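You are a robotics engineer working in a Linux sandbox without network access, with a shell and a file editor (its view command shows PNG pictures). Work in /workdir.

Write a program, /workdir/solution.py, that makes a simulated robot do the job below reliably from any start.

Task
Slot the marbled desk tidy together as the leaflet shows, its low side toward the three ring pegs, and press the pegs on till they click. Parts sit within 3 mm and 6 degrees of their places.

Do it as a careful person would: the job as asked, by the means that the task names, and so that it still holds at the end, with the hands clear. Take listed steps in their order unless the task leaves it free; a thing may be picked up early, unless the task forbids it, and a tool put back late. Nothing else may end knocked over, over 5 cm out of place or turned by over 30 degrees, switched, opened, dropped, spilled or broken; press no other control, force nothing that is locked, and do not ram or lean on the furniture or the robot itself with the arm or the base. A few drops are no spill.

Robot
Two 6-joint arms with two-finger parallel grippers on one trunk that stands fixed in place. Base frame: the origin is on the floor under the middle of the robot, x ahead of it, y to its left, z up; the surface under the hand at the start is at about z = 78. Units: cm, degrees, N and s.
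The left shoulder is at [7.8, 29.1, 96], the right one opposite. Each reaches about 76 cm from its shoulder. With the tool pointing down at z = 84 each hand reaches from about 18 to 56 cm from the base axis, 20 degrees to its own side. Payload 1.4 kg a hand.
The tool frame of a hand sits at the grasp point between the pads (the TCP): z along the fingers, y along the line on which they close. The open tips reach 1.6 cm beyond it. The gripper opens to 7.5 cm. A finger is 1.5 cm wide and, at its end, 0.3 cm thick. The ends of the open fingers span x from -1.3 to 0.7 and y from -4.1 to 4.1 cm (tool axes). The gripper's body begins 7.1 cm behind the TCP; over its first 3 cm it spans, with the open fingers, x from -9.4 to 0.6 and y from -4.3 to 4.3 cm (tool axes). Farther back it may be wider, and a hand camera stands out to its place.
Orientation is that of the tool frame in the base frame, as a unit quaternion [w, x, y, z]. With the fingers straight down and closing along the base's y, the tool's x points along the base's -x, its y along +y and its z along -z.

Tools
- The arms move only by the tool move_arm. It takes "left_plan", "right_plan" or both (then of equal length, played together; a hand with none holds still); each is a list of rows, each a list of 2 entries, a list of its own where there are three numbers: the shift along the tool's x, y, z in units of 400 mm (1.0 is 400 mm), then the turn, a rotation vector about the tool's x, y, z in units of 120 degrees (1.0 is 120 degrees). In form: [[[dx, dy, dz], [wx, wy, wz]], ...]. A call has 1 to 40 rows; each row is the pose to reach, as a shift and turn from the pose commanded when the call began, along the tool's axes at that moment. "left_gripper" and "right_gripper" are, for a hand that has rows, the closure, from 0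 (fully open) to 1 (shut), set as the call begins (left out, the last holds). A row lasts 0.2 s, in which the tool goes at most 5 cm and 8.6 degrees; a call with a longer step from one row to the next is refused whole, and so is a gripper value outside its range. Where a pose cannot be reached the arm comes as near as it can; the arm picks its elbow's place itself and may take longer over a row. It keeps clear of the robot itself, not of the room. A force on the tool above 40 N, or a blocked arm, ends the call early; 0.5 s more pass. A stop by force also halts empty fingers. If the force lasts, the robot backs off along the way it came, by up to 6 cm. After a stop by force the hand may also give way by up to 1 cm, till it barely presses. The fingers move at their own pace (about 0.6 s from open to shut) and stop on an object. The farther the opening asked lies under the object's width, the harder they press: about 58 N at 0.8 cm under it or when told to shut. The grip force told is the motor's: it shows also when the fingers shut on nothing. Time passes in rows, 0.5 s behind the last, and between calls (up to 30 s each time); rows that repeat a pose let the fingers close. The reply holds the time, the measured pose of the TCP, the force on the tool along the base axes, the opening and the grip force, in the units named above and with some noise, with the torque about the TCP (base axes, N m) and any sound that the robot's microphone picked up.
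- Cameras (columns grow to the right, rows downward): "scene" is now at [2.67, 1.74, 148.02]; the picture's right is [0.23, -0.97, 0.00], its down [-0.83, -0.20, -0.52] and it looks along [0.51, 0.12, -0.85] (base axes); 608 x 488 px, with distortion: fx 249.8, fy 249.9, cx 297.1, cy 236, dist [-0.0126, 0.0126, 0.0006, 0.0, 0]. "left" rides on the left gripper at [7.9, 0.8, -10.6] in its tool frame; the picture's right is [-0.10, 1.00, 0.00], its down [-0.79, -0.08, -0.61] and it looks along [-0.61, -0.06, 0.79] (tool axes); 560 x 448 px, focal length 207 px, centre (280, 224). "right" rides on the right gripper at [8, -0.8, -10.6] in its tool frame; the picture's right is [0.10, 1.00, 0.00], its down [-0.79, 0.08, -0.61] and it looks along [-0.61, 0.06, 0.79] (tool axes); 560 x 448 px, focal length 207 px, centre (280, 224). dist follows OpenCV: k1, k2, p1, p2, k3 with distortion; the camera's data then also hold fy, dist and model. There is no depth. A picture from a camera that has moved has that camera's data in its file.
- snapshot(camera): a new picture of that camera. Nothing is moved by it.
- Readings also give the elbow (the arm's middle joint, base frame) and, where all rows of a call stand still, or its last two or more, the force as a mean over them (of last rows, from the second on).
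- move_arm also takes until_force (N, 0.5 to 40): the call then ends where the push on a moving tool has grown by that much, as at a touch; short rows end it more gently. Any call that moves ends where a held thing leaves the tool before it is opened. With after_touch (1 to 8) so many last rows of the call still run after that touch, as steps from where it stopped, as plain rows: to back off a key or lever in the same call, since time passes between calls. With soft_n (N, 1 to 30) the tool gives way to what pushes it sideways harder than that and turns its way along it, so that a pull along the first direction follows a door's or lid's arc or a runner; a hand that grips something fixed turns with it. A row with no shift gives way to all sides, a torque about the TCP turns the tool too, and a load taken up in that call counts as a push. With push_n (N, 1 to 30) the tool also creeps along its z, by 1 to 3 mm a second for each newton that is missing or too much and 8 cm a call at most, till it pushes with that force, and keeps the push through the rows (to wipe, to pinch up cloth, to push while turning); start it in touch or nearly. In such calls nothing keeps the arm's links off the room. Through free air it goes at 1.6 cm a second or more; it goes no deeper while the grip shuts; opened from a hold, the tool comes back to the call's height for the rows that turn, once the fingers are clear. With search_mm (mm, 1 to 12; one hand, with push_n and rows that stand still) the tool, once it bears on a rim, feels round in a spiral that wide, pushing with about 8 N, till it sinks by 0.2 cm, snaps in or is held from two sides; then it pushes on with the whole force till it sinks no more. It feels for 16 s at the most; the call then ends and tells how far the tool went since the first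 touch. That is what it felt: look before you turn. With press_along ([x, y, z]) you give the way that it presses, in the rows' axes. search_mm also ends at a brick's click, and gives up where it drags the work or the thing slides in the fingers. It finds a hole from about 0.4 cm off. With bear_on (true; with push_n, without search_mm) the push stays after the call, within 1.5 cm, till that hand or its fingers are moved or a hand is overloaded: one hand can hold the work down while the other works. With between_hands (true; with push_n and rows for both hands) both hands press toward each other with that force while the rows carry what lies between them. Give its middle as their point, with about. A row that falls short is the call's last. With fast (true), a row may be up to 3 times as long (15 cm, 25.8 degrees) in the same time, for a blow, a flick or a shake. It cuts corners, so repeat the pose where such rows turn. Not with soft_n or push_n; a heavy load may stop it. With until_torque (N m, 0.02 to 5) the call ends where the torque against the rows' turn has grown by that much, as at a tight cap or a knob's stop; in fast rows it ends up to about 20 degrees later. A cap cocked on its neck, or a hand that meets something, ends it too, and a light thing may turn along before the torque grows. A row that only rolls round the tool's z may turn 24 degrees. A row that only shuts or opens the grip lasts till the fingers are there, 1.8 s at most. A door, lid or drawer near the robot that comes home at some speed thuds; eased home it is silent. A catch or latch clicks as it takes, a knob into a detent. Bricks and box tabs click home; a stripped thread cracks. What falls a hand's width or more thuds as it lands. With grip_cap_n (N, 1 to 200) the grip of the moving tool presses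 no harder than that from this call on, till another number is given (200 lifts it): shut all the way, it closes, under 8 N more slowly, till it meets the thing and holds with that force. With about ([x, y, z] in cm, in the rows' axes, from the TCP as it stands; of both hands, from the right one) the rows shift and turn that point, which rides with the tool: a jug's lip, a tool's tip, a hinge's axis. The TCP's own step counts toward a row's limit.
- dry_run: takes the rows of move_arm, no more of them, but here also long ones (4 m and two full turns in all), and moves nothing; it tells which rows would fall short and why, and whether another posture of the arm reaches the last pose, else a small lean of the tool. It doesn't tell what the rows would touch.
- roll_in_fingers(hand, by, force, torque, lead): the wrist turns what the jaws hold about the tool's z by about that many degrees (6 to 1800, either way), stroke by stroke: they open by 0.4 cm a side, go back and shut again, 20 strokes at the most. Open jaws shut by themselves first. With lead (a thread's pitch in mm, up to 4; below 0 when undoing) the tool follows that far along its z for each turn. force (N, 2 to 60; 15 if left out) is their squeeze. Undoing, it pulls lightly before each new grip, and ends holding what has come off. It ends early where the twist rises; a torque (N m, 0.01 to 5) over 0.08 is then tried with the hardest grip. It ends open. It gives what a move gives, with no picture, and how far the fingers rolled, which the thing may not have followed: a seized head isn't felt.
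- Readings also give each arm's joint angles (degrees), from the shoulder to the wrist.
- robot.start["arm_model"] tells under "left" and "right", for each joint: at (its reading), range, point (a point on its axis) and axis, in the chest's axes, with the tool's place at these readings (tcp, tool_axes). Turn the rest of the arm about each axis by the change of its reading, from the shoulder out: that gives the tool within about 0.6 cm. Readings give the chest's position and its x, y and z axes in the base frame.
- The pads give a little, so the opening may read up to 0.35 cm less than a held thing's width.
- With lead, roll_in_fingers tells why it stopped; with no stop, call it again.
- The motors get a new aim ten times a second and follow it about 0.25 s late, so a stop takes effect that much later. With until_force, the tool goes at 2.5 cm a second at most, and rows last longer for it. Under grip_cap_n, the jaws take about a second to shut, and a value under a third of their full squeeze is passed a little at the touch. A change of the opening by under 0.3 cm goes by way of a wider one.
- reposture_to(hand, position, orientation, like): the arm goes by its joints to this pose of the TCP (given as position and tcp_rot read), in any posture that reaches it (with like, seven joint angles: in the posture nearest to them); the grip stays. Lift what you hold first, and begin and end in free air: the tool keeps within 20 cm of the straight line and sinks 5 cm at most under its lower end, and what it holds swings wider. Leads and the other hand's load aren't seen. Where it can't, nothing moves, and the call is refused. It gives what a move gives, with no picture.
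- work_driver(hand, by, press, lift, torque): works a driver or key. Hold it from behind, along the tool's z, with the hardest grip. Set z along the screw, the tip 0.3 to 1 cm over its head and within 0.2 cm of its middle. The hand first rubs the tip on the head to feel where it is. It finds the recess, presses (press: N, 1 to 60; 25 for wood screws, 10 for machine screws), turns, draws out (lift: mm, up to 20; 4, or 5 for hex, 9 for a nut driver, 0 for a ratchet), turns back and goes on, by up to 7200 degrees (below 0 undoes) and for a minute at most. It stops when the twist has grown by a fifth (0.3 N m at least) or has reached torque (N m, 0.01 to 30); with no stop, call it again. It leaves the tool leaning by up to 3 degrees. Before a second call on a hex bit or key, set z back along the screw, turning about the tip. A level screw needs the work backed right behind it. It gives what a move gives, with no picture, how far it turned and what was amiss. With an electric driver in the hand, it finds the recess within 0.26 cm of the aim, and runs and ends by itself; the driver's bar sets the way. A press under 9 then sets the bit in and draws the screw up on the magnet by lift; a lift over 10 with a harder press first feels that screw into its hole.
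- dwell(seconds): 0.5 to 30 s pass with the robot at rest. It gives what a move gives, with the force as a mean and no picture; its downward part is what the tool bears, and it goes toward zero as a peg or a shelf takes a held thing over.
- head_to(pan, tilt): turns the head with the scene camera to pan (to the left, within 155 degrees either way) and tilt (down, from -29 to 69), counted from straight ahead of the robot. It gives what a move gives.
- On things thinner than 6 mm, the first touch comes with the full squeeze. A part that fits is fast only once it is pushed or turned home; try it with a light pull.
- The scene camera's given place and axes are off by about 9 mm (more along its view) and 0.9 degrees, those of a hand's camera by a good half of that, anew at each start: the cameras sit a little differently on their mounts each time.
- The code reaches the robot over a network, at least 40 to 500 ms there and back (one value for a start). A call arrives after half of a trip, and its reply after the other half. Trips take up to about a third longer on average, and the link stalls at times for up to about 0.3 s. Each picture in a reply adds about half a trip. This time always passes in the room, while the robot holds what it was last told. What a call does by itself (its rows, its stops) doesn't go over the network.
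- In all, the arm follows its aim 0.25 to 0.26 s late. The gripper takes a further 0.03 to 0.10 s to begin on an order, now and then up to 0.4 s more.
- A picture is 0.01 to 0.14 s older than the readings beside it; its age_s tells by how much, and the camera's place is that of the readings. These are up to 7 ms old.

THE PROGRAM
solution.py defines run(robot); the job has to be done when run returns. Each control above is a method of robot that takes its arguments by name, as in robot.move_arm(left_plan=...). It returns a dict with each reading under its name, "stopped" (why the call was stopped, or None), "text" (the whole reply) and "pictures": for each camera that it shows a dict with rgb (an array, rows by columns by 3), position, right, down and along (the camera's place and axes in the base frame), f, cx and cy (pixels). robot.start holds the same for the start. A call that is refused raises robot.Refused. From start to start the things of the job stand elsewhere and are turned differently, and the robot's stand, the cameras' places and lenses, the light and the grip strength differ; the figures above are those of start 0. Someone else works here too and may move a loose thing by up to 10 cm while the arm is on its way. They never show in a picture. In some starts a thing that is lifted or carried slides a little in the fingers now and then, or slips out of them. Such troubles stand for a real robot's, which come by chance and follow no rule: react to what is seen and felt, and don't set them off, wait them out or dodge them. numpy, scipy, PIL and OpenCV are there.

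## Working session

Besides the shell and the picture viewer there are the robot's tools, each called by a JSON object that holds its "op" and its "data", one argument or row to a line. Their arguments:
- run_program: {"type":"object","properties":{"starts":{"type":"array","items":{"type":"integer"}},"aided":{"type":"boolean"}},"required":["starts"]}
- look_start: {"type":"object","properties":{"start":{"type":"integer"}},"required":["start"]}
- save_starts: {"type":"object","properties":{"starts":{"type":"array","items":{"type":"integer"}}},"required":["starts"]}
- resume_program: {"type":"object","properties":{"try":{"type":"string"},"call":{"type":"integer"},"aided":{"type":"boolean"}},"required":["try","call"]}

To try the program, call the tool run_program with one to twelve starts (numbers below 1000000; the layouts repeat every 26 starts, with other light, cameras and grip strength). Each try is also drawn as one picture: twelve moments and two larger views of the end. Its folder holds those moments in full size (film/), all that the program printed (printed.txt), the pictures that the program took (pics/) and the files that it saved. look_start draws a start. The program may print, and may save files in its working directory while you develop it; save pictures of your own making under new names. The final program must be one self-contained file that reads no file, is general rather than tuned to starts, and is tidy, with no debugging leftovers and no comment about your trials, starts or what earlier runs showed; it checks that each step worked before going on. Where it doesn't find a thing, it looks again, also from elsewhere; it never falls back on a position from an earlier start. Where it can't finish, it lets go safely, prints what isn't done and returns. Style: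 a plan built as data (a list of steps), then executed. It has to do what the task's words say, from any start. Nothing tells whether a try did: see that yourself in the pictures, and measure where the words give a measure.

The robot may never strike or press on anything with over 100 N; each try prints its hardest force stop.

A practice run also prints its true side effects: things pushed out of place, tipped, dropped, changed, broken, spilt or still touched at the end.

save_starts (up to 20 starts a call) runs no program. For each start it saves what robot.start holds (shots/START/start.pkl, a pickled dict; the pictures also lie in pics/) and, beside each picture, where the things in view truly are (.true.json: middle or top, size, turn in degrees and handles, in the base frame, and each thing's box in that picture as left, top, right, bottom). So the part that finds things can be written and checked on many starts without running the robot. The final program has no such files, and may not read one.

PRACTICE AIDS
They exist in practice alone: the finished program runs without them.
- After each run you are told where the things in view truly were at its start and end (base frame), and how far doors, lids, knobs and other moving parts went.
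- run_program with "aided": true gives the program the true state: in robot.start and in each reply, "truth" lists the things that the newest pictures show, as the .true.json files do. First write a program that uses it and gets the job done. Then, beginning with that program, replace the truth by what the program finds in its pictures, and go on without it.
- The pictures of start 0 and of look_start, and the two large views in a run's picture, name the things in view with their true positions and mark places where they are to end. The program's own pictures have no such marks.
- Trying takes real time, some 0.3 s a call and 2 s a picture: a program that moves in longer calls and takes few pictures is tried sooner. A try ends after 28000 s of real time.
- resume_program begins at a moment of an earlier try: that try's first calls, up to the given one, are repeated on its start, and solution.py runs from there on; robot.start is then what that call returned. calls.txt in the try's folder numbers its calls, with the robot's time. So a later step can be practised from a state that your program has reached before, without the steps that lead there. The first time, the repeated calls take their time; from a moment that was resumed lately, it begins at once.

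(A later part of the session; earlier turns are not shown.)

```bash
cd /workdir; cat dev/p6_hands.py dev/p9_plan.py dev/hooks.py
```

```text
# ---------------------------------------------------------------- looking and getting about

TRAVEL = 92.0                                 # an empty hand passes over all panels at this height
WATCH = 101.0                                 # the height of a camera that watches the other hand
ROOM = 6.0                                    # degrees that a planned pose keeps from the joints' limits


def groove_seat(colour):
    return flat(0, GROOVE_Y[colour], -GROOVE_DEPTH, 180)


def lifted(frame, by):
    return shift(z=by) @ frame


def first(options, trouble):
    """The first of the options; it is a trouble if there is none."""
    for option in options:
        return option
    raise Trouble(trouble)


class Bench:
    """What all steps share: finding things, and moving the hands between them."""

    def __init__(self, robot):
        self.robot, self.world = robot, World(robot)
        self.left, self.right = self.world.arms["left"], self.world.arms["right"]
        self.rack, self.base, self.watcher = self.world.rack, self.world.base, None
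        for arm in (self.left, self.right):
            arm.mount = inv(calibrate_mount(Picture(robot.start["pictures"][arm.side]), arm.mount, arm.opening).frame)

    def home(self):
        """Where the base is worked on: left of the rack, clear of the leaflet."""
        middle = apply(self.rack.frame, (-1, 33.5, 0))
        return np.array([max(middle[0], 41.0), middle[1]])

    def other(self, arm):
        return self.right if arm is self.left else self.left

    def held(self, arm):
        return next(iter(self.world.parts_on(arm)), None)

    def above(self, arm, tool, height=TRAVEL):
        """A pose of that height from which the arm can come straight to the given one, or None."""
        rise = max(0, height - tool[2, 3])
        back, inward = -tool[:3, 2] * (1, 1, 0) / -tool[2, 2], unit((arm.points[0] - tool[:3, 3]) * (1, 1, 0))
        shifts = [back * min(rise, 9)] + [inward * by for by in (0, 4, 8, 12, 16)]
        return next((high for by in shifts if arm.room(high := pose(by + (0, 0, rise)) @ tool) > ROOM), None)

    def rise(self, arm):
        if arm.tool[2, 3] < TRAVEL - 1:
            high = self.above(arm, arm.tool)
            arm.line(arm.tool @ shift(z=-6) if high is None else high)

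    def travel(self, arm, target, **options):
        """Takes an empty hand up and over to above the pose."""
        high = self.above(arm, target)
        if high is None:
            raise Trouble(f"the {arm.side} arm cannot get above its work")
        watcher, self.watcher = self.watcher, None
        if watcher is self.other(arm):
            self.park(watcher)
        self.rise(arm)
        arm.swing(high, **options)

    def park(self, arm, aside=(0, 0)):
        x, y = (29, self.home()[1] - 3) if arm is self.left and self.rack.known else (30, 14 if arm is self.left else -38)
        target = hand((x + aside[0], y + aside[1], 99))
        if np.abs(six_of(inv(arm.tool) @ target)).max() > 4:
            self.travel(arm, target)

    def find_rack(self):
        world = self.world
        for aside in ((0, 0), (-6, 3), (-8, -6)):
            self.park(self.right, aside)
            if aside[0]:
                self.park(self.left, aside)
            picture = world.picture("scene")
            if world.sweep(picture, self.rack, BOARD_HEIGHT, (45, -8), (18, 28), span(20, 4), 0.45):
                return
        raise Trouble("the rack is not to be seen")

    def find_base(self):
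        world = self.world
        for aside in (None, (0, 0), (-4, -12), (4, -6)):
            if aside:
                self.park(self.left, aside)
            picture = world.picture("left")
            world.see(picture, self.rack, 0.45)
            if world.sweep(picture, self.base, BASE_HEIGHT, self.home() + (3, 2), (17, 17), np.arange(0, 360, 5), 0.58):
                return
        raise Trouble("the base is not to be seen")

    def survey(self):
        """Makes sure of where the rack and the base are."""
        for thing, find in ((self.rack, self.find_rack), (self.base, self.find_base)):
            if not thing.known:
                find()

    def mind_leans(self, picture):
        """Till a cross panel locks them, any jolt may tip the long panels over in their grooves."""
        parts = self.world.parts_on(self.base)
        for panel in parts if all(part.colour in GROOVE_Y for part in parts) else ():
            seat = groove_seat(panel.colour)
            now = turn_of(inv(seat) @ panel.place)[0]
            self.world.reconsider(picture, panel, [seat @ spin(x=lean) for lean in (-LEAN, 0, LEAN) if abs(lean - now) > LEAN / 2])

    def look(self, arm, thing):
        """Measures the rack or the base in a new picture."""
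        picture = self.world.picture(arm.side)
        if thing is self.base:
            self.mind_leans(picture)
        if not (self.world.see(picture, thing, 0.38, 25) or self.world.see(picture, thing, 0.45, 25, GUESSED)):
            thing.place = None
            raise Trouble(f"the {thing.name} is not where it was")
        return picture

    def watch(self, arm, frame):
        """Sets an idle hand's camera before the face of a panel that has this pose."""
        aim, views = frame[:3, 3], []
        for aside, distance, tilt in grid(span(45, 15), (29, 33, 38, 44), (45, 35)):
            tool = hand((0, 0, 0), arm.bearing(aim) + aside, tilt)
            way = unit(tool[:3, 2] * (1, 1, 0))
            eye = np.array([*(aim - distance * way)[:2], WATCH])
            if eye[0] > 17 and np.linalg.norm(eye[:2] - arm.points[0, :2]) > 16:
                views.append((min(abs(way @ frame[:3, 1]), 0.85) / (distance + abs(aside) / 30), pose(eye - tool[:3, :3] @ arm.mount[:3, 3]) @ tool))
        view = first((tool for _, tool in sorted(views, key=lambda view: -view[0]) if arm.room(tool) > ROOM),
                     f"the {arm.side} camera cannot get a view")
        self.watcher = arm
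        if np.abs(six_of(inv(arm.tool) @ view)).max() > 5:
            self.rise(arm)
            arm.swing(view, opening=FULL_OPENING)

    def close(self, arm, width, asked=0.0):
        """Closes the fingers, and makes sure that they hold something of that width."""
        arm.grip(asked)
        if not width - 0.35 < arm.opening < width + 0.15:
            arm.grip(asked)
        note("gripped", arm.opening, arm.squeeze, arm.force)
        if not width - 0.35 < arm.opening < width + 0.15:
            raise Trouble(f"the {arm.side} hand closed to {arm.opening} cm, not on what it was meant to hold")

    def withdraw(self, arm):
        """Brings a hand up from wherever it is."""
        if arm.tool[2, 3] < TRAVEL - 1:
            high = lifted(arm.tool, 3)
            arm.line(high if arm.room(high) > 0 else arm.tool @ shift(z=-3), pace=0.7)
            self.rise(arm)

    def recover(self):
        """Brings the hands up, after a step has gone wrong; a hand keeps its part if it still has it."""
        for arm in (self.left, self.right):
            part = self.held(arm)
            if part:
                arm.grip(0)
                if arm.opening < (0.2 if part in self.world.panels else 1.3):
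                    note("LOST", part.name)
                    part.on = part.place = None
            elif arm.squeeze > 5 and arm.opening > 0.2:
                arm.grip(arm.opening + 0.6)
            self.withdraw(arm)


# ---------------------------------------------------------------- the plan

# Which way the base's high side points, from the left arm's own direction: at first so that the hand
# holds the long panels and the reversed cross panel comfortably, then with the studs toward the robot.
SIDEWAYS, STUDS_NEAR = -135, -25

PLAN = [
    ("find the rack and the base", Job.survey),
    ("stand the blue panel in the back groove", Job.fit_long, "blue", SIDEWAYS),
    ("stand the yellow panel in the middle groove", Job.fit_long, "yellow", SIDEWAYS),
    ("stand the pink panel in the front groove", Job.fit_long, "pink", SIDEWAYS),
    ("slot in the first inner cross panel", Job.fit_cross, 4, 2.2, SIDEWAYS),
    ("slot in the second inner cross panel", Job.fit_cross, 0, -2.2, STUDS_NEAR),
    ("slot in the first outer cross panel", Job.fit_cross, 2, 6.6, STUDS_NEAR),
    ("slot in the second outer cross panel", Job.fit_cross, 6, -6.6, STUDS_NEAR),
    ("press on the first orange peg", Job.fit_peg, 0, STUDS_NEAR),
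    ("press on the purple peg", Job.fit_peg, 1, STUDS_NEAR),
    ("press on the second orange peg", Job.fit_peg, 2, STUDS_NEAR),
    ("take the hands away", Job.finish),
]
TRIES = 4


def attempt(job, action, *details):
    """Tells whether the action went through."""
    try:
        action(job, *details)
        return True
    except (Trouble, job.robot.Refused) as trouble:
        print(f"  {trouble}")
        note("TROUBLE", trouble)
        return False


def carry_out(job, action, *details):
    for _ in range(TRIES):
        if attempt(job, action, *details):
            return True
        attempt(job, Job.recover) or attempt(job, Job.recover)
    return False


def run(robot):
    job = Job(robot)
    for number, (name, action, *details) in enumerate(PLAN):
        if not carry_out(job, action, *details):
            if not carry_out(job, Job.finish):
                carry_out(job, Job.give_up)
            print("Not done: " + "; ".join(step[0] for step in PLAN[number:-1]))
            return
    print("The desk tidy is built.")


# ---- development hooks
import pickle, time, os
np.set_printoptions(precision=2, suppress=True, linewidth=200)
DBG = {"n": 0, "calls": 0, "t0": time.time(), "log": open("log.txt", "w"), "clock": 0}
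def note(*a):
    print("%3d %4.0f" % (DBG["calls"], DBG["clock"]), *a, file=DBG["log"], flush=True)
def overlay(picture, found, tag):
    if not hasattr(picture, "im"):
        picture.im = cv2.resize(np.clip(picture.rgb, 0, 255).astype(np.uint8), None, fx=2, fy=2, interpolation=cv2.INTER_CUBIC)
        picture.n = DBG["calls"]
    px = picture.project(apply(found.frame, found.outline.points))
    for p, h in zip(px, found.hits):
        cv2.circle(picture.im, tuple(np.rint(((p + .5) * 2 - .5) * 16).astype(int)), 14, (0, 255, 0) if h else (255, 0, 0), -1, cv2.LINE_AA, 4)
    cv2.imwrite("ov%03d.jpg" % picture.n, picture.im[:, :, ::-1], [1, 88])
class Counted:
    def __init__(s, robot): s.r = robot; s.start = robot.start; s.Refused = robot.Refused
    def __getattr__(s, name):
        def call(**k):
            reply = getattr(s.r, name)(**k); DBG["calls"] += 1; DBG["clock"] = reply.get("clock", DBG["clock"]); DBG["last"] = reply
            if name == "dry_run": note("dry", reply["text"][:90])
            elif name != "snapshot":
                known = ("clock", "stops so far", "left_", "right_", "left joints", "right joints", "chest", "head pan")
                extra = [l[:300] for l in reply["text"].split("\n") if not l.startswith(known)]
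                if extra or reply["stopped"]: note("   REPLY", reply["stopped"], extra)
            elif DBG.get("job"):
                b = io.BytesIO(); _P(b).dump((DBG["job"], k["camera"], reply["pictures"][k["camera"]]))
                open("snap%03d.pkz" % DBG["calls"], "wb").write(zlib.compress(b.getvalue(), 1))
            return reply
        return call
import base64, io, traceback, zlib
class _P(pickle.Pickler):
    def persistent_id(s, o):
        if isinstance(o, Counted): return "robot"
        if isinstance(o, type) and o.__name__ in globals() and globals()[o.__name__] is o and o.__name__ in ("Job", "World", "Arm", "Thing", "Shape"): return o.__name__
class _U(pickle.Unpickler):
    def persistent_load(s, n): return DBG["robot"] if n == "robot" else globals()[n]
RESUME, UPTO = None, 99
def run(robot):
    DBG["robot"] = robot = Counted(robot)
    try:
        first = 0
        if RESUME:
            first, DBG["calls"], job = _U(io.BytesIO(base64.b64decode(RESUME))).load()
            n = len(ERROR_SIZES); job.left.errors, job.right.errors = job.world.errors[:n], job.world.errors[n:2 * n]
        else:
            job = Job(robot)
        DBG["job"] = job
        for i, (name, action, *details) in list(enumerate(PLAN))[first:UPTO]:
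            with open("state%02d_%d.pkl" % (i, DBG["calls"]), "wb") as f: _P(f).dump((i, DBG["calls"], job))
            note("=====", i, action.__name__, details)
            if not carry_out(job, action, *details):
                print("NOT DONE", name); note("NOT DONE")
                DBG["robot"].snapshot(camera="scene")
                if not carry_out(job, Job.finish): carry_out(job, Job.give_up)
                return
        print("done", DBG["calls"])
        with open("state%02d_%d.pkl" % (i + 1, DBG["calls"]), "wb") as f: _P(f).dump((i + 1, DBG["calls"], job))
    except Exception:
        note(traceback.format_exc()); print(traceback.format_exc()[-600:])
    finally:
        note("real time", time.time() - DBG["t0"], "cpu", time.process_time())
```

```bash
cd /workdir; cat dev/p7_panels.py
```

```text
# ---------------------------------------------------------------- the base and the panels

CLEAR = 89.3                                  # a carried panel's lower edge passes over all panels at this height
PANEL_OPENING, LEAN_OPENING = 2.2, 3.6
LAND = 4.2 - SLOT                             # between two grooves
TILTS = (25, 30, 35, 40, 45)
GRASPED = spread(0.15, 0.05, 0.1, 0.4, 0.5, 0.4)
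SLID = spread(0.7, 0.01, 0.7, 0.05, 6, 0.05)  # how far a panel may have moved between the pads
SET_DOWN = spread(0.15, 0.03, 0.2, 4, 1.5, 0.2)


def holds_of(panel, flipped):
    """Ways to hold a panel by its upper edge, the handiest first; flipped, the fingers point to its -x."""
    way, heading = (-1, 180) if flipped else (1, 0)
    if panel.colour == "teal":
        x, depth = (-2.15, 0.2) if flipped else (-2.45, 0.4)
        return [hand((x, 0, HEIGHT["teal"] + x * CROSS_SLOPE - depth), heading, tilt) for tilt in TILTS]
    return [hand((way * x, 0, HEIGHT[panel.colour] - 0.9), heading, tilt) for x in (0.2, -2.0) for tilt in TILTS]


class Panels(Bench):
    def long_panel(self, colour):
        return next(panel for panel in self.world.panels if panel.colour == colour)

    def flipped(self, panel):
        """Whether a panel's +x points toward the robot."""
        return panel.frame[:2, 0] @ (panel.frame[:2, 3] - self.left.points[0, :2]) < 0

    def mark_base(self):
        """Leaves those grooves and studs out of the base's shape that parts cover."""
        taken = [peg.place[0, 3] for peg in self.world.pegs if peg.on is self.base]
        self.base.shape = base_shape([colour for colour in GROOVE_Y if self.long_panel(colour).on is not self.base],
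                                     [x for x in STUD_X if all(abs(x - other) > 1 for other in taken)])

    def sits(self, panel, seat, lean=2):
        """Whether a panel stands all the way down in that seat on the base, and upright within so many degrees."""
        return panel.on is self.base and (np.abs(six_of(inv(seat) @ panel.place)) < (0.3, 0.2, 0.2, lean, 1.3, 1.2)).all()

    def done(self, panel, seat):
        """Whether an earlier attempt has left a panel in its seat; one that leans there is set upright."""
        self.survey()
        if panel.on is self.base:
            if self.watcher is not self.right:
                self.travel(self.left, hand((*panel.frame[:2, 3], 98), self.left.bearing(self.home()), 25))
                self.watch(self.right, panel.frame)
            self.inspect(panel)
            for _ in range(3):
                if self.sits(panel, seat, 2 * LEAN) and not self.sits(panel, seat):
                    self.straighten(panel, seat)
        return self.sits(panel, seat)

    def straighten(self, panel, seat):
        """Brings a leaning panel upright between fingers that do not quite close."""
        arm = self.left
        self.put_away(arm)
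        hold = self.hold_for(arm, panel, [self.base.frame @ seat])
        if hold is None:
            raise Trouble(f"the {panel.name} is out of reach")
        self.reach_round(arm, self.base, seat @ hold, LEAN_OPENING)
        self.watch(self.right, panel.frame)
        self.let_go(arm, panel, self.base, seat)

    def base_way(self, turned):
        """The base's poses as it is slid to its working place and turned there by so many degrees."""
        start = self.base.frame
        there = pose((*self.home(), start[2, 3]), start[:3, :3])
        return [start] + [there @ spin(z=part * turned) for part in (0, 0.25, 0.5, 0.75, 1)]

    def turn_base(self, facing):
        """Turns the base till its high side points that many degrees left of the arm's own direction."""
        arm, world, yellow = self.left, self.world, self.long_panel("yellow")
        if yellow.on is self.base:
            holds = [yellow.place @ hand((0, 0, HEIGHT["yellow"] - depth), heading, tilt) @ shift(x=0.2)
                     for depth, tilt, heading in grid([0.6, 0.1], [10, 20, 30], [0, 180])]
            holds = [hold for hold in holds if world.clearance(self.base.frame @ hold, PANEL_OPENING, yellow) > 0.2]
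        else:
            lands = [-0.9] if world.parts_on(self.base) else [-0.9, 3.3]
            holds = [hand((0, y, -0.5), heading, tilt) @ shift(z=-TIP) for tilt, y, heading in grid([0, 15, 30], lands, [0, 180])]
        for _ in range(5):
            due = wrap(arm.bearing(self.home()) + facing - 90 - yaw_of(self.base.frame))
            if abs(due) < 8 and np.linalg.norm(self.base.frame[:2, 3] - self.home()) < 3:
                return
            turned, hold = first(((turned, hold) for turned in (due, due - 360 * np.sign(due), due / 2, 0) for hold in holds
                                  if abs(turned) < 200 and arm.room(lifted(self.base.frame @ hold, 3), *straight(
                                      [frame @ hold for frame in self.base_way(turned)], 8)) > ROOM), "the base is out of reach")
            note("turn", due, turned)
            self.park(self.right)
            if yellow.on is self.base:
                self.close_on(arm, yellow, inv(yellow.place) @ hold)
            else:
                self.grip_base(hold)
            world.loosen(self.base)
            self.look(arm, self.base)
            held = inv(self.base.frame) @ arm.tool
            try:
                arm.trace([frame @ held for frame in straight(self.base_way(turned), 1.2)])
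            finally:
                now = arm.tool @ inv(held)
                world.put(self.base, None, flat(*now[:2, 3], TABLE + BASE_HEIGHT, yaw_of(now)), GUESSED)
            note("turned", arm.opening, arm.squeeze, arm.force)
            arm.grip(PANEL_OPENING if yellow.on is self.base else LAND + 0.3)
            arm.line(lifted(arm.tool, 3))
            self.look(arm, self.base)
        raise Trouble("the base does not follow the hand")

    def grip_base(self, hold):
        """Sets the fingertips into two grooves and closes them on the land between."""
        arm, aim = self.left, 0.0
        over = lambda height: lifted(self.base.frame @ hold @ shift(y=aim), height)
        self.travel(arm, over(3), opening=LAND + 0.3)
        for height in (3, 1.2):
            self.look(arm, self.base)
            arm.line(over(height))
        self.look(arm, self.base)
        for _ in range(6):
            arm.settle(over(0.75), (0.3, 0.08, 0.2), 2)
            arm.line(over(0), pace=0.2)
            self.touched(arm, self.base)
            self.look(arm, self.base)
            miss = six_of(inv(self.base.frame @ hold) @ arm.tool)
            note("GROOVES", aim, miss, arm.force, arm.opening)
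            if miss[2] > -0.25:
                return self.close(arm, LAND, LAND - 0.6)
            aim = np.clip(aim - 0.6 * miss[1], -0.2, 0.2)
            arm.line(over(1.2), pace=0.5)
            self.touched(arm, self.base)
            self.look(arm, self.base)
        raise Trouble("the fingertips do not go into the grooves")

    def reach_round(self, arm, stand, place, opening):
        """Brings the open fingers down on both sides of a panel, to that place on the rack or the base."""
        self.travel(arm, stand.frame @ place, opening=opening)
        for back, pace in ((3.5, 2.0), (0, 1.0)):
            self.look(arm, stand)
            arm.line(stand.frame @ place @ shift(z=-back), pace=pace)
        self.look(arm, stand)
        arm.settle(stand.frame @ place, (0.15, 0.06, 0.15))

    def close_on(self, arm, panel, hold):
        self.reach_round(arm, panel.on, panel.place @ hold, PANEL_OPENING)
        self.close(arm, THICK)

    def way_out(self, arm, frame, hold, room=1.0):
        """The tool's poses from a panel's place to above all panels, or None."""
        tool, rise = frame @ hold, max(CLEAR - frame[2, 3], 0)
        back = -unit(tool[:3, 2] * (1, 1, 0))
        ways = ([tool, lifted(tool, min(rise, 2.8)), pose(back * by + (0, 0, rise)) @ tool] for by in (0, 3, 6, 9, 12))
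        ways = [(min(arm.room(*way), ROOM + 1), way) for way in ways]
        most, way = max(ways, key=lambda way: way[0])
        return way if most > room else None

    def withdraw(self, arm):
        panel = self.held(arm)
        way = panel in self.world.panels and self.way_out(arm, panel.frame, inv(panel.place))
        if way:
            arm.line(*way[1:], pace=0.7)
        else:
            super().withdraw(arm)

    def hold_for(self, arm, panel, frames):
        """A hold with which the arm reaches a panel at all of these poses and above them, or None."""
        return next((hold for hold in holds_of(panel, self.flipped(panel))
                     if all(self.way_out(arm, frame, hold, ROOM) for frame in frames)), None)

    def pick(self, arm, panel, hold):
        self.park(self.other(arm))
        self.close_on(arm, panel, hold)
        self.world.loosen(panel.on)
        self.look(arm, panel.on)
        frame = panel.frame
        held = inv(frame) @ arm.tool
        hold = hand(held[:3, 3] * (1, 0, 1), 180 * self.flipped(panel), np.arcsin(-held[2, 0]) / RAD)
        self.world.put(panel, arm, inv(hold), GRASPED)
        self.mark_base()
        way = self.way_out(arm, frame, hold)
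        if not way:
            raise Trouble(f"the {panel.name} cannot be lifted clear")
        arm.line(way[1], pace=1.0)
        arm.line(way[2])

    def gauge(self, arm, panel, stand):
        """Measures a held panel against the rack or the base: face on from the other hand, edge on from its own.

        Tells whether its face was seen.
        """
        world = self.world
        near, side = self.look(arm, stand), self.look(self.other(arm), stand)
        if arm.opening < 0.2:
            raise Trouble(f"the {panel.name} has slipped out")
        about = adjoint(shift(*inv(panel.place)[:3, 3]))
        seen = world.see(side, panel, 0.55, 30, about @ SLID @ about.T)
        world.see(near, panel, 0.3, 20)
        return seen

    def touched(self, arm, stand):
        """Allows for what a touch may have done."""
        self.world.loosen(stand)
        self.world.bend(arm)

    def let_go(self, arm, panel, stand, place):
        """Opens the hand on a panel that has been put in its place, and looks how it stands there."""
        self.world.put(panel, stand, place, SLOTTED)
        self.mark_base()
        self.touched(arm, stand)
        for opening in (THICK + 0.35, PANEL_OPENING):
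            arm.grip(opening)
        arm.line(lifted(arm.tool, 2.5), pace=1.0)
        self.rise(arm)
        self.inspect(panel)
        note("INSPECT", panel.name, six_of(inv(place) @ panel.place))

    def inspect(self, panel):
        """Measures how a panel stands, from both hands."""
        pictures = [self.look(arm, panel.on) for arm in (self.left, self.right)]
        self.world.loosen(panel, SET_DOWN)
        if not any([self.world.see(picture, panel, 0.55, 20) for picture in pictures]):
            panel.on = panel.place = None
            self.mark_base()
            raise Trouble(f"the {panel.name} does not stand where it was put")

    def free_slots(self, panel):
        taken = [part.place[1, 3] for part in self.world.parts_on(self.rack)]
        return [flat(0, y, 0, 180 * self.flipped(panel)) for y in RACK_Y if all(abs(y - other) > 2 for other in taken)]

    def put_away(self, arm):
        if self.held(arm):
            self.shelve(arm, self.held(arm))

    def fetch(self, panel, seat, facing):
        """Gets a panel into the left hand and above its seat, with the right hand's camera watching."""
        arm = self.left
        self.put_away(self.right)
        if panel.on is not arm or not self.way_out(arm, self.base.frame @ seat, inv(panel.place)):
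            self.put_away(arm)
        if not panel.known:
            raise Trouble(f"the {panel.name} is lost")
        if panel.on is self.rack:
            self.turn_base(facing)
            if self.hold_for(arm, panel, [panel.frame, self.base.frame @ seat]) is None:
                self.ferry(panel)
        if panel.on is not arm:
            hold = self.hold_for(arm, panel, [panel.frame, self.base.frame @ seat])
            if hold is None:
                raise Trouble(f"the {panel.name} is out of reach")
            self.pick(arm, panel, hold)
        self.carry(arm, panel, self.base, seat)

    def carry(self, arm, panel, stand, place):
        way = self.way_out(arm, stand.frame @ place, inv(panel.place))
        if not way:
            raise Trouble(f"the {panel.name} cannot be brought to its place")
        arm.line(way[2])
        self.watch(self.other(arm), stand.frame @ place)
        if not self.gauge(arm, panel, stand):
            raise Trouble(f"the {panel.name} is not seen between the fingers")

    def ferry(self, panel):
        """The right hand moves a panel to a slot of the rack that is nearer to the left one."""
        holds = (self.hold_for(self.right, panel, [panel.frame, self.rack.frame @ place]) for place in self.free_slots(panel)
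                 if self.hold_for(self.left, panel, [self.rack.frame @ place]) is not None)
        hold = first((hold for hold in holds if hold is not None), f"the {panel.name} is out of reach")
        self.pick(self.right, panel, hold)
        self.shelve(self.right, panel)

    def shelve(self, arm, panel):
        """Stands the panel that a hand holds in the leftmost free slot of the rack that it reaches."""
        place = first((place for place in self.free_slots(panel) if self.way_out(arm, self.rack.frame @ place, inv(panel.place))),
                      "no slot is within reach")
        tool = lambda z, pitch=0: self.rack.frame @ place @ shift(z=z) @ spin(y=pitch) @ inv(panel.place)
        miss = lambda: six_of(inv(self.rack.frame @ place) @ panel.frame)
        pitch = -4 if self.flipped(panel) else 4
        self.park(self.other(arm))
        self.carry(arm, panel, self.rack, place)
        for _ in range(4):
            arm.line(tool(2.9, pitch))
            self.look(arm, self.rack)
            arm.settle(tool(2.55, pitch), (0.3, 0.04, 0.2))
            note("HOVER", miss())
            arm.line(tool(1.8, pitch), tool(1.3), pace=0.2)
            self.touched(arm, self.rack)
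            self.look(arm, self.rack)
            note("RAILS", miss(), arm.force)
            if miss()[2] < 1.6:
                arm.line(tool(-0.1), pace=0.4)
                note("down", miss(), arm.force)
                return self.let_go(arm, panel, self.rack, place)
        raise Trouble(f"the {panel.name} does not go between the rails")

    def fit_long(self, colour, facing):
        """Sets a long panel's far corner into its groove, slides it to the groove's end and lowers the rest."""
        arm, panel, seat = self.left, self.long_panel(colour), groove_seat(colour)
        miss = lambda: six_of(shift(-LONG_HALF) @ inv(self.base.frame @ seat) @ panel.frame @ shift(LONG_HALF))
        corner = lambda x, z, pitch: (self.base.frame @ seat @ shift(LONG_HALF + x, 0, z) @ spin(y=pitch)
                                      @ shift(-LONG_HALF) @ inv(panel.place))
        if self.done(panel, seat):
            return
        self.fetch(panel, seat, facing)
        for _ in range(5):
            arm.line(corner(-0.5, 1.3, 4))
            self.gauge(arm, panel, self.base)
            for _ in range(4):
                arm.line(corner(-0.5, 0.8, 4))
                if abs(miss()[1]) < 0.04 or arm.force[2] > 12:
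                    break
            note("HOVER", miss())
            arm.line(corner(-0.5, 0, 4), pace=0.2)
            self.touched(arm, self.base)
            self.look(arm, self.base)
            note("CORNER", miss(), arm.force)
            if miss()[2] < 0.3:
                arm.line(corner(0.2, 0, 4), corner(0.3, -0.05, 2), corner(0.35, -0.2, 0), pace=0.15)
                self.touched(arm, self.base)
                self.look(arm, self.base)
                note("DOWN", miss(), arm.force)
                if (np.abs(miss()) < (0.5, 0.2, 0.4, 2, 2, 0.8)).all():
                    self.let_go(arm, panel, self.base, seat)
                    break
            arm.line(lifted(arm.tool, 1.5), pace=0.5)
            self.touched(arm, self.base)
        if not self.sits(panel, seat, 2 * LEAN):
            raise Trouble(f"the {panel.name} does not sit in its groove")

    def fit_cross(self, slot, x, facing):
        """Slides the cross panel from that slot of the rack down the three long ones."""
        arm, panel = self.left, self.world.panels[slot]
        seat = flat(x, GROOVE_Y["yellow"], LONG_SLOT_FLOOR - CROSS_SLOT_DEPTH - GROOVE_DEPTH, 90)
        tool = lambda z: self.base.frame @ seat @ shift(z=z) @ inv(panel.place)
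        miss = lambda: six_of(inv(self.base.frame @ seat) @ panel.frame)
        if self.done(panel, seat):
            return
        loose = list(GROOVE_Y) if all(part.colour in GROOVE_Y for part in self.world.parts_on(self.base)) else []
        for colour in loose:
            self.fit_long(colour, facing)
        self.fetch(panel, seat, facing)
        arm.settle(tool(8.7), tries=2)
        self.gauge(arm, panel, self.base)
        if not all(self.sits(self.long_panel(colour), groove_seat(colour), LEAN / 2) for colour in loose):
            raise Trouble("a long panel has tipped over")
        arm.settle(tool(8.4), (0.15, 0.06, 0.15))
        for height in (7.2, 5.7, 4.2, 2.8, 1.6, -0.15):
            arm.line(tool(height), pace=0.4)
            self.touched(arm, self.base)
            self.look(arm, self.base)
            note("down", height, miss(), arm.force)
            if miss()[2] > max(height, 0) + 0.35 or abs(miss()[4]) > 3:
                raise Trouble(f"the {panel.name} sticks on its way down")
        self.let_go(arm, panel, self.base, seat)
        if not self.sits(panel, seat):
            raise Trouble(f"the {panel.name} does not sit in its slots")
```

```bash
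cd /workdir; cat dev/p8_pegs.py
```

```text
# ---------------------------------------------------------------- the pegs

PEG_OPENING = 3.0
LYING = shift(-PEG_HEIGHT / 2, 0, PEG_RADIUS) @ spin(y=90)
PEG_POSES = [np.eye(4)] + [spin(z=yaw) @ LYING for yaw in range(0, 360, 30)]
PATCH = spread(0.3, 0.3, 0.05, 0.3, 0.3, 10)
HEADINGS = (0, -25, 25, -50, 50, -75, 75, -100, 100)      # from the arm's own direction
STUD_TILTS = (30, 25, 35, 20, 40)
LOW_TILTS = (-33, 43)                         # beyond these, the gripper or its camera meets the table


def peg_hold(tilt):
    """The tool in a peg's frame, with the middle of the fingertips on the peg."""
    return hand((0, 0, 1.2), 0, tilt) @ shift(z=-0.95)


def tilt_on(peg):
    """The tilt of the hold on a held peg."""
    return np.arctan2(peg.place[2, 0], -peg.place[2, 2]) / RAD


def standing(frame):
    return frame[2, 2] > 0.7


def axis_of(frame):
    return np.arctan2(frame[1, 2], frame[0, 2]) / RAD


def foot_fits(picture, frame):
    """Whether a lying peg is that way round: the end that faces the camera has a dark hole only if it is the foot."""
    seen = inv(picture.camera) @ frame
    foot_near = inv(seen)[2, 3] < PEG_HEIGHT / 2
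    disc = grid(span(0.6, 0.1), span(0.6, 0.1), [0 if foot_near else PEG_HEIGHT])
    light = read_at(picture.rgb.max(2), picture.project(apply(seen, disc))[None])[0]
    radius = np.linalg.norm(disc[:, :2], axis=1)
    ratio = np.percentile(light[radius < 0.35], 15) / np.percentile(light[(radius > 0.4) & (radius < 0.65)], 70)
    note("hole", foot_near, ratio)
    return (ratio < 0.7) == foot_near


class Job(Panels):
    def level_at(self, point):
        on_board = (np.abs(apply(inv(self.rack.frame), (*point[:2], TABLE))[:2]) < BOARD_HALF).all()
        return TABLE + BOARD_HEIGHT * on_board

    def patches(self, picture, colour):
        """Places where the picture shows a patch of that colour and of a peg's size, the likeliest first."""
        like = picture.likeness(colour) * picture.free
        _, labels, stats, pixels = cv2.connectedComponentsWithStats((like > 0.5).astype(np.uint8))
        found = []
        for label in np.flatnonzero(stats[:, cv2.CC_STAT_AREA] > 3)[1:]:
            point = picture.on_level(pixels[label], TABLE + 1.5)[0]
            point = picture.on_level(pixels[label], self.level_at(point) + PEG_HEIGHT / 2)[0]
            area = stats[label, cv2.CC_STAT_AREA] * (apply(inv(picture.camera), point)[2] / picture.f[0]) ** 2
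            x, y, _ = apply(inv(self.rack.frame), point)
            fitted = any(np.linalg.norm(apply(inv(peg.frame), point)[:2]) < 2 for peg in self.world.parts_on(self.base)
                         if peg in self.world.pegs)
            if 0.4 < area < 9 and -25 < x < 18.5 and -35 < y < 48 and not fitted:
                strange = abs(np.log(area / 3.5)) + max(0, abs(x) - 15.5) / 2 + max(0, abs(y) - 21) / 10
                found.append((strange - like[labels == label].mean(), point))
        note("patches", colour, [(round(s, 2), p[:2]) for s, p in sorted(found, key=lambda f: f[0])])
        return [point for _, point in sorted(found, key=lambda f: f[0])]

    def view_of(self, arm, point, heading):
        """A pose from which a hand's camera sees that point from close by, looking along the heading, or None."""
        views = (hand(point, heading, tilt) @ shift(z=-8) for tilt in (15, 25, 35, 45))
        return next((view for view in views if arm.room(view) > ROOM and self.above(arm, view) is not None), None)

    def view(self, arm, point, headings):
        """A picture of that point from the first of the headings that the arm can take."""
        view = next((view for heading in headings if (view := self.view_of(arm, point, heading)) is not None), None)
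        if view is not None:
            self.travel(self.use(arm), view, opening=PEG_OPENING + 1)
            if self.world.clearance(view, PEG_OPENING + 1) > 1.5:
                arm.line(view)
        picture = self.world.picture(arm.side)
        self.world.see(picture, self.rack)
        return picture

    def examine(self, arm, peg, point):
        """Tells whether the patch near that point is the peg. It takes two views to tell how a peg rests."""
        world, shares, bearing = self.world, np.zeros(len(PEG_POSES)), arm.bearing(point)
        for aside in (-30, 30):
            picture = self.view(arm, point, (bearing + aside, bearing))
            near = [other for other in self.patches(picture, peg.colour) if np.linalg.norm(other - point) < 12]
            if not near:
                return False
            point = min(near, key=lambda other: np.linalg.norm(other - point))
            places = [flat(*point[:2], self.level_at(point), 0) @ way for way in PEG_POSES]
            shares += [found.share / 2 for found in world.trials(picture, peg, places, PATCH)]
            note("examine", shares)
        shares[0] += 0.03
        if shares.max() < 0.6 or not world.choose(picture, peg, [places[shares.argmax()]], PATCH, 0.45, 8):
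            return False
        if not standing(peg.frame):
            axis = wrap(2 * (axis_of(peg.frame) - bearing)) / 2
            picture = self.view(arm, point, bearing + axis * np.array([1, 0.7, 0.4]))
            world.see(picture, peg, 0.5, 8, own_axes(peg.frame, PATCH))
            if not foot_fits(picture, peg.frame):
                world.put(peg, None, peg.frame @ shift(z=PEG_HEIGHT) @ spin(x=180), own_axes(peg.frame, PATCH))
        return True

    def use(self, arm):
        self.park(self.other(arm))
        return arm

    def gauge_peg(self, arm, peg, stand):
        """Measures the rack or the base, and how the peg sits in the fingers."""
        picture = self.look(arm, stand)
        if arm.opening < 1.3:
            raise Trouble(f"the {peg.name} has slipped out")
        if not self.world.see(picture, peg, 0.45, 6, spread(0.03, 0.01, 0.03, 0.1, 0.5, 0)):
            self.world.see(picture, peg, 0.4, 6, spread(0.3, 0.01, 0.3, 0.1, 6, 0))

    def find_peg(self, peg):
        """Looks for patches of its colour from above, and then at each of them from close by."""
        for camera, aside in (("scene", (0, 0)), ("right", (0, 18)), ("left", (0, -18)), ("left", (0, 0)), ("scene", (-7, 0))):
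            for arm in (self.left, self.right):
                self.park(arm, aside if camera in ("scene", arm.side) else (0, 0))
            picture = self.world.picture(camera)
            if not self.world.see(picture, self.rack) and camera == "scene":
                self.find_rack()
            for point in self.patches(picture, peg.colour)[:4]:
                arms = [arm for arm in (self.left, self.right) if self.view_of(arm, point, arm.bearing(point)) is not None]
                if arms and self.examine(min(arms, key=lambda arm: np.linalg.norm(point - arm.points[0]) - 8 * (arm is self.left)), peg, point):
                    return
        raise Trouble(f"the {peg.name} is not to be seen")

    def free(self, arm, tool, peg):
        """Whether the open hand can come down to that pose and go up again."""
        return (all(self.world.clearance(lifted(tool, by), PEG_OPENING, peg) > 0.2 for by in (0, 1, 2.5))
                and arm.room(tool, lifted(tool, 4)) > ROOM and self.above(arm, tool) is not None
                and not arm.meets_body(tool @ shift(z=-1.5)))

    def grasps(self, arm, peg, frame, tilts):
        """Ways to take a peg that has this pose: its frame turned about its axis, the tilt of the hold, and the tool."""
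        if standing(frame):
            bearing = arm.bearing(frame[:3, 3])
            ways = [(flat(*frame[:3, 3], bearing + heading), tilt, 0) for heading in HEADINGS for tilt in tilts]
        else:
            level = flat(*frame[:3, 3], axis_of(frame)) @ spin(y=90)
            ways = [(level @ spin(z=180 * (tilt < 0)), tilt, 0.15) for tilt in tilts]
        for turned, tilt, higher in ways:
            tool = lifted(turned @ peg_hold(tilt), higher)
            if self.free(arm, tool, peg):
                yield turned, tilt, tool

    def spots(self, peg):
        """Free places on the near side of the rack's board."""
        others = [other.frame[:3, 3] for other in self.world.pegs if other.known and other is not peg]
        points = [apply(self.rack.frame, (-7.2, y, 0)) for y in (12, 6, 0, -6)]
        return [point for point in points if all(np.linalg.norm(point - other) > 5 for other in others)]

    def stands(self, arm, peg, tilt):
        """Poses, upright or leaning a little, in which that hold can set a peg down for the left hand."""
        lean = tilt - np.clip(tilt, *LOW_TILTS)
        for point in self.spots(peg):
            if abs(lean) < 22 and any(self.grasps(self.left, peg, pose(point), STUD_TILTS[:1])):
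                for heading in HEADINGS:
                    frame = lifted(flat(*point, arm.bearing(point) + heading), abs(lean) * RAD * PEG_RADIUS) @ spin(y=lean)
                    if self.free(arm, frame @ peg_hold(tilt), peg):
                        yield frame

    def lays(self, arm, peg, tilt):
        """Poses in which that hold can lay a peg down, so that a hand can then stand it up."""
        for point in self.spots(peg):
            for yaw in range(0, 360, 30):
                frame = flat(*point, yaw) @ LYING @ spin(z=180 * (tilt < 0))
                if self.free(arm, lifted(frame @ peg_hold(tilt), 0.15), peg) and any(self.ways_to_stand(peg, frame)):
                    yield frame

    def ways_to_stand(self, peg, frame):
        for arm in (self.left, self.right):
            for turned, tilt, tool in self.grasps(arm, peg, frame, (20, 35, 5) if standing(frame) else (-47, 57, -54, 63)):
                for target in self.stands(arm, peg, tilt):
                    yield arm, turned, tool, target

    def ways_to_lay(self, peg, frame):
        for arm in (self.right, self.left):
            for turned, tilt, tool in self.grasps(arm, peg, frame, (90, -90, -70, 110, -55, 125)):
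                for target in self.lays(arm, peg, tilt):
                    yield arm, turned, tool, target

    def take_peg(self, arm, peg, turned, tool):
        world = self.world
        origin = peg.frame[:3, 3]
        follow = lambda frame: pose(peg.frame[:3, 3] - origin) @ frame
        self.travel(self.use(arm), tool, opening=PEG_OPENING)
        for height in (4, 2.2, 0, None):
            picture = world.picture(arm.side)
            world.see(picture, self.rack)
            if not world.see(picture, peg, 0.4, 7) and height is not None:
                peg.place = None
                raise Trouble(f"the {peg.name} is not where it was")
            if height is not None:
                arm.line(lifted(follow(tool), height), pace=1.0 + height / 4)
        arm.settle(follow(tool), tries=3)
        self.close(arm, 2 * PEG_RADIUS)
        held = inv(arm.tool) @ follow(turned)
        held[1, 3] = 0
        world.put(peg, arm, held, spread(0.05, 0.03, 0.05, 0.3, 0.5, 0.01))
        arm.line(lifted(arm.tool, 3), pace=1.0)

    def set_peg(self, arm, peg, target):
        """Sets the held peg down on the rack's board."""
        world = self.world
        place = inv(self.rack.frame) @ target
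        tool = lambda height: lifted(self.rack.frame @ place, height) @ inv(peg.place)
        self.travel(arm, tool(0))
        for height in (2.5, 0):
            self.gauge_peg(arm, peg, self.rack)
            arm.line(tool(height), pace=0.3 + height / 2)
        arm.grip(PEG_OPENING)
        near, peg.on, peg.place = peg.frame[:3, 3], None, None
        arm.line(lifted(arm.tool, 3), pace=1.0)
        self.examine(arm, peg, near)

    def put_away(self, arm):
        peg = self.held(arm)
        if peg in self.world.pegs:
            tilt = tilt_on(peg)
            self.set_peg(arm, peg, first(chain(self.stands(arm, peg, tilt), self.lays(arm, peg, tilt)), "there is no room for a peg"))
        else:
            super().put_away(arm)

    def fetch_peg(self, peg, seat):
        """Gets a peg upright into the left hand, by way of the rack's board if it lies or is too far off."""
        for _ in range(5):
            if peg.on is self.left and 15 < tilt_on(peg) < 45 and self.left.room(self.base.frame @ seat @ inv(peg.place)) > 1:
                return
            for arm in (self.left, self.right):
                self.put_away(arm)
            if not peg.known:
                self.find_peg(peg)
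            tilts = [tilt for tilt in STUD_TILTS if self.left.room(self.base.frame @ seat @ peg_hold(tilt)) > ROOM]
            for turned, _, tool in self.grasps(self.left, peg, peg.frame, tilts if standing(peg.frame) else ()):
                return self.take_peg(self.left, peg, turned, tool)
            ways = chain(self.ways_to_stand(peg, peg.frame), () if standing(peg.frame) else self.ways_to_lay(peg, peg.frame))
            arm, turned, tool, target = first(ways, f"the {peg.name} is out of reach")
            note("relay", arm.side, standing(peg.frame), six_of(tool), six_of(target))
            self.take_peg(arm, peg, turned, tool)
            self.set_peg(arm, peg, target)
        raise Trouble(f"the {peg.name} does not stay standing")

    def fit_peg(self, number, facing):
        """Sets a peg on its stud and presses it till it clicks."""
        arm, world, peg = self.left, self.world, self.world.pegs[number]
        if peg.on is self.base:
            return
        seat = flat(STUD_X[number], STUD_Y, 0.1, 90)
        self.survey()
        if not self.held(arm):
            self.turn_base(facing)
        self.fetch_peg(peg, seat)
        tool = lambda x, z: self.base.frame @ seat @ shift(x, 0, z) @ inv(peg.place)
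        miss = lambda: six_of(inv(self.base.frame @ seat) @ peg.frame)
        self.rise(arm)
        arm.swing(tool(-3, 10))
        for x, z in ((-1.5, 4), (0, 1.2)):
            self.gauge_peg(arm, peg, self.base)
            arm.line(tool(x, z))
        self.gauge_peg(arm, peg, self.base)
        arm.heard = ""
        for x in (0.1, -0.05, 0.25, 0.1):
            arm.settle(tool(x, 0.9), (0.06, 0.05, 0.06), 4)
            note("hover", miss())
            arm.line(tool(x, -0.15), pace=0.15)
            world.loosen(self.base)
            self.gauge_peg(arm, peg, self.base)
            note("touch", miss(), arm.force)
            if miss()[2] < 0.33:
                for push in (10, 18, 26):
                    if not arm.heard:
                        arm.send([arm.joints] * 8, push_n=push, press_along=(-arm.tool[2, :3]).tolist())
                        note("pressed", push, miss(), arm.force)
            if arm.heard:
                world.put(peg, self.base, seat, SLOTTED)
                self.mark_base()
                world.loosen(self.base)
                arm.grip(PEG_OPENING)
                arm.line(arm.tool @ shift(z=-4), pace=1.0)
                picture = self.look(arm, self.base)
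                world.see(picture, peg, 0.6, 8)
                return
            arm.line(tool(x, 1.2), pace=0.5)
            world.loosen(self.base)
            self.gauge_peg(arm, peg, self.base)
        raise Trouble(f"the {peg.name} does not click")

    def finish(self):
        for arm in (self.left, self.right):
            self.put_away(arm)
        for arm in (self.left, self.right):
            self.park(arm)

    def give_up(self):
        """Lowers whatever a hand still holds till it touches, and lets go of it there."""
        for arm in (self.left, self.right):
            part = self.held(arm)
            if part:
                part.on = None
                with suppress(Trouble):
                    arm.line(lifted(arm.tool, TABLE - (arm.tool @ part.place)[2, 3]), pace=0.5, until_force=6)
                part.place = None
                arm.grip(PEG_OPENING)
                self.withdraw(arm)
```

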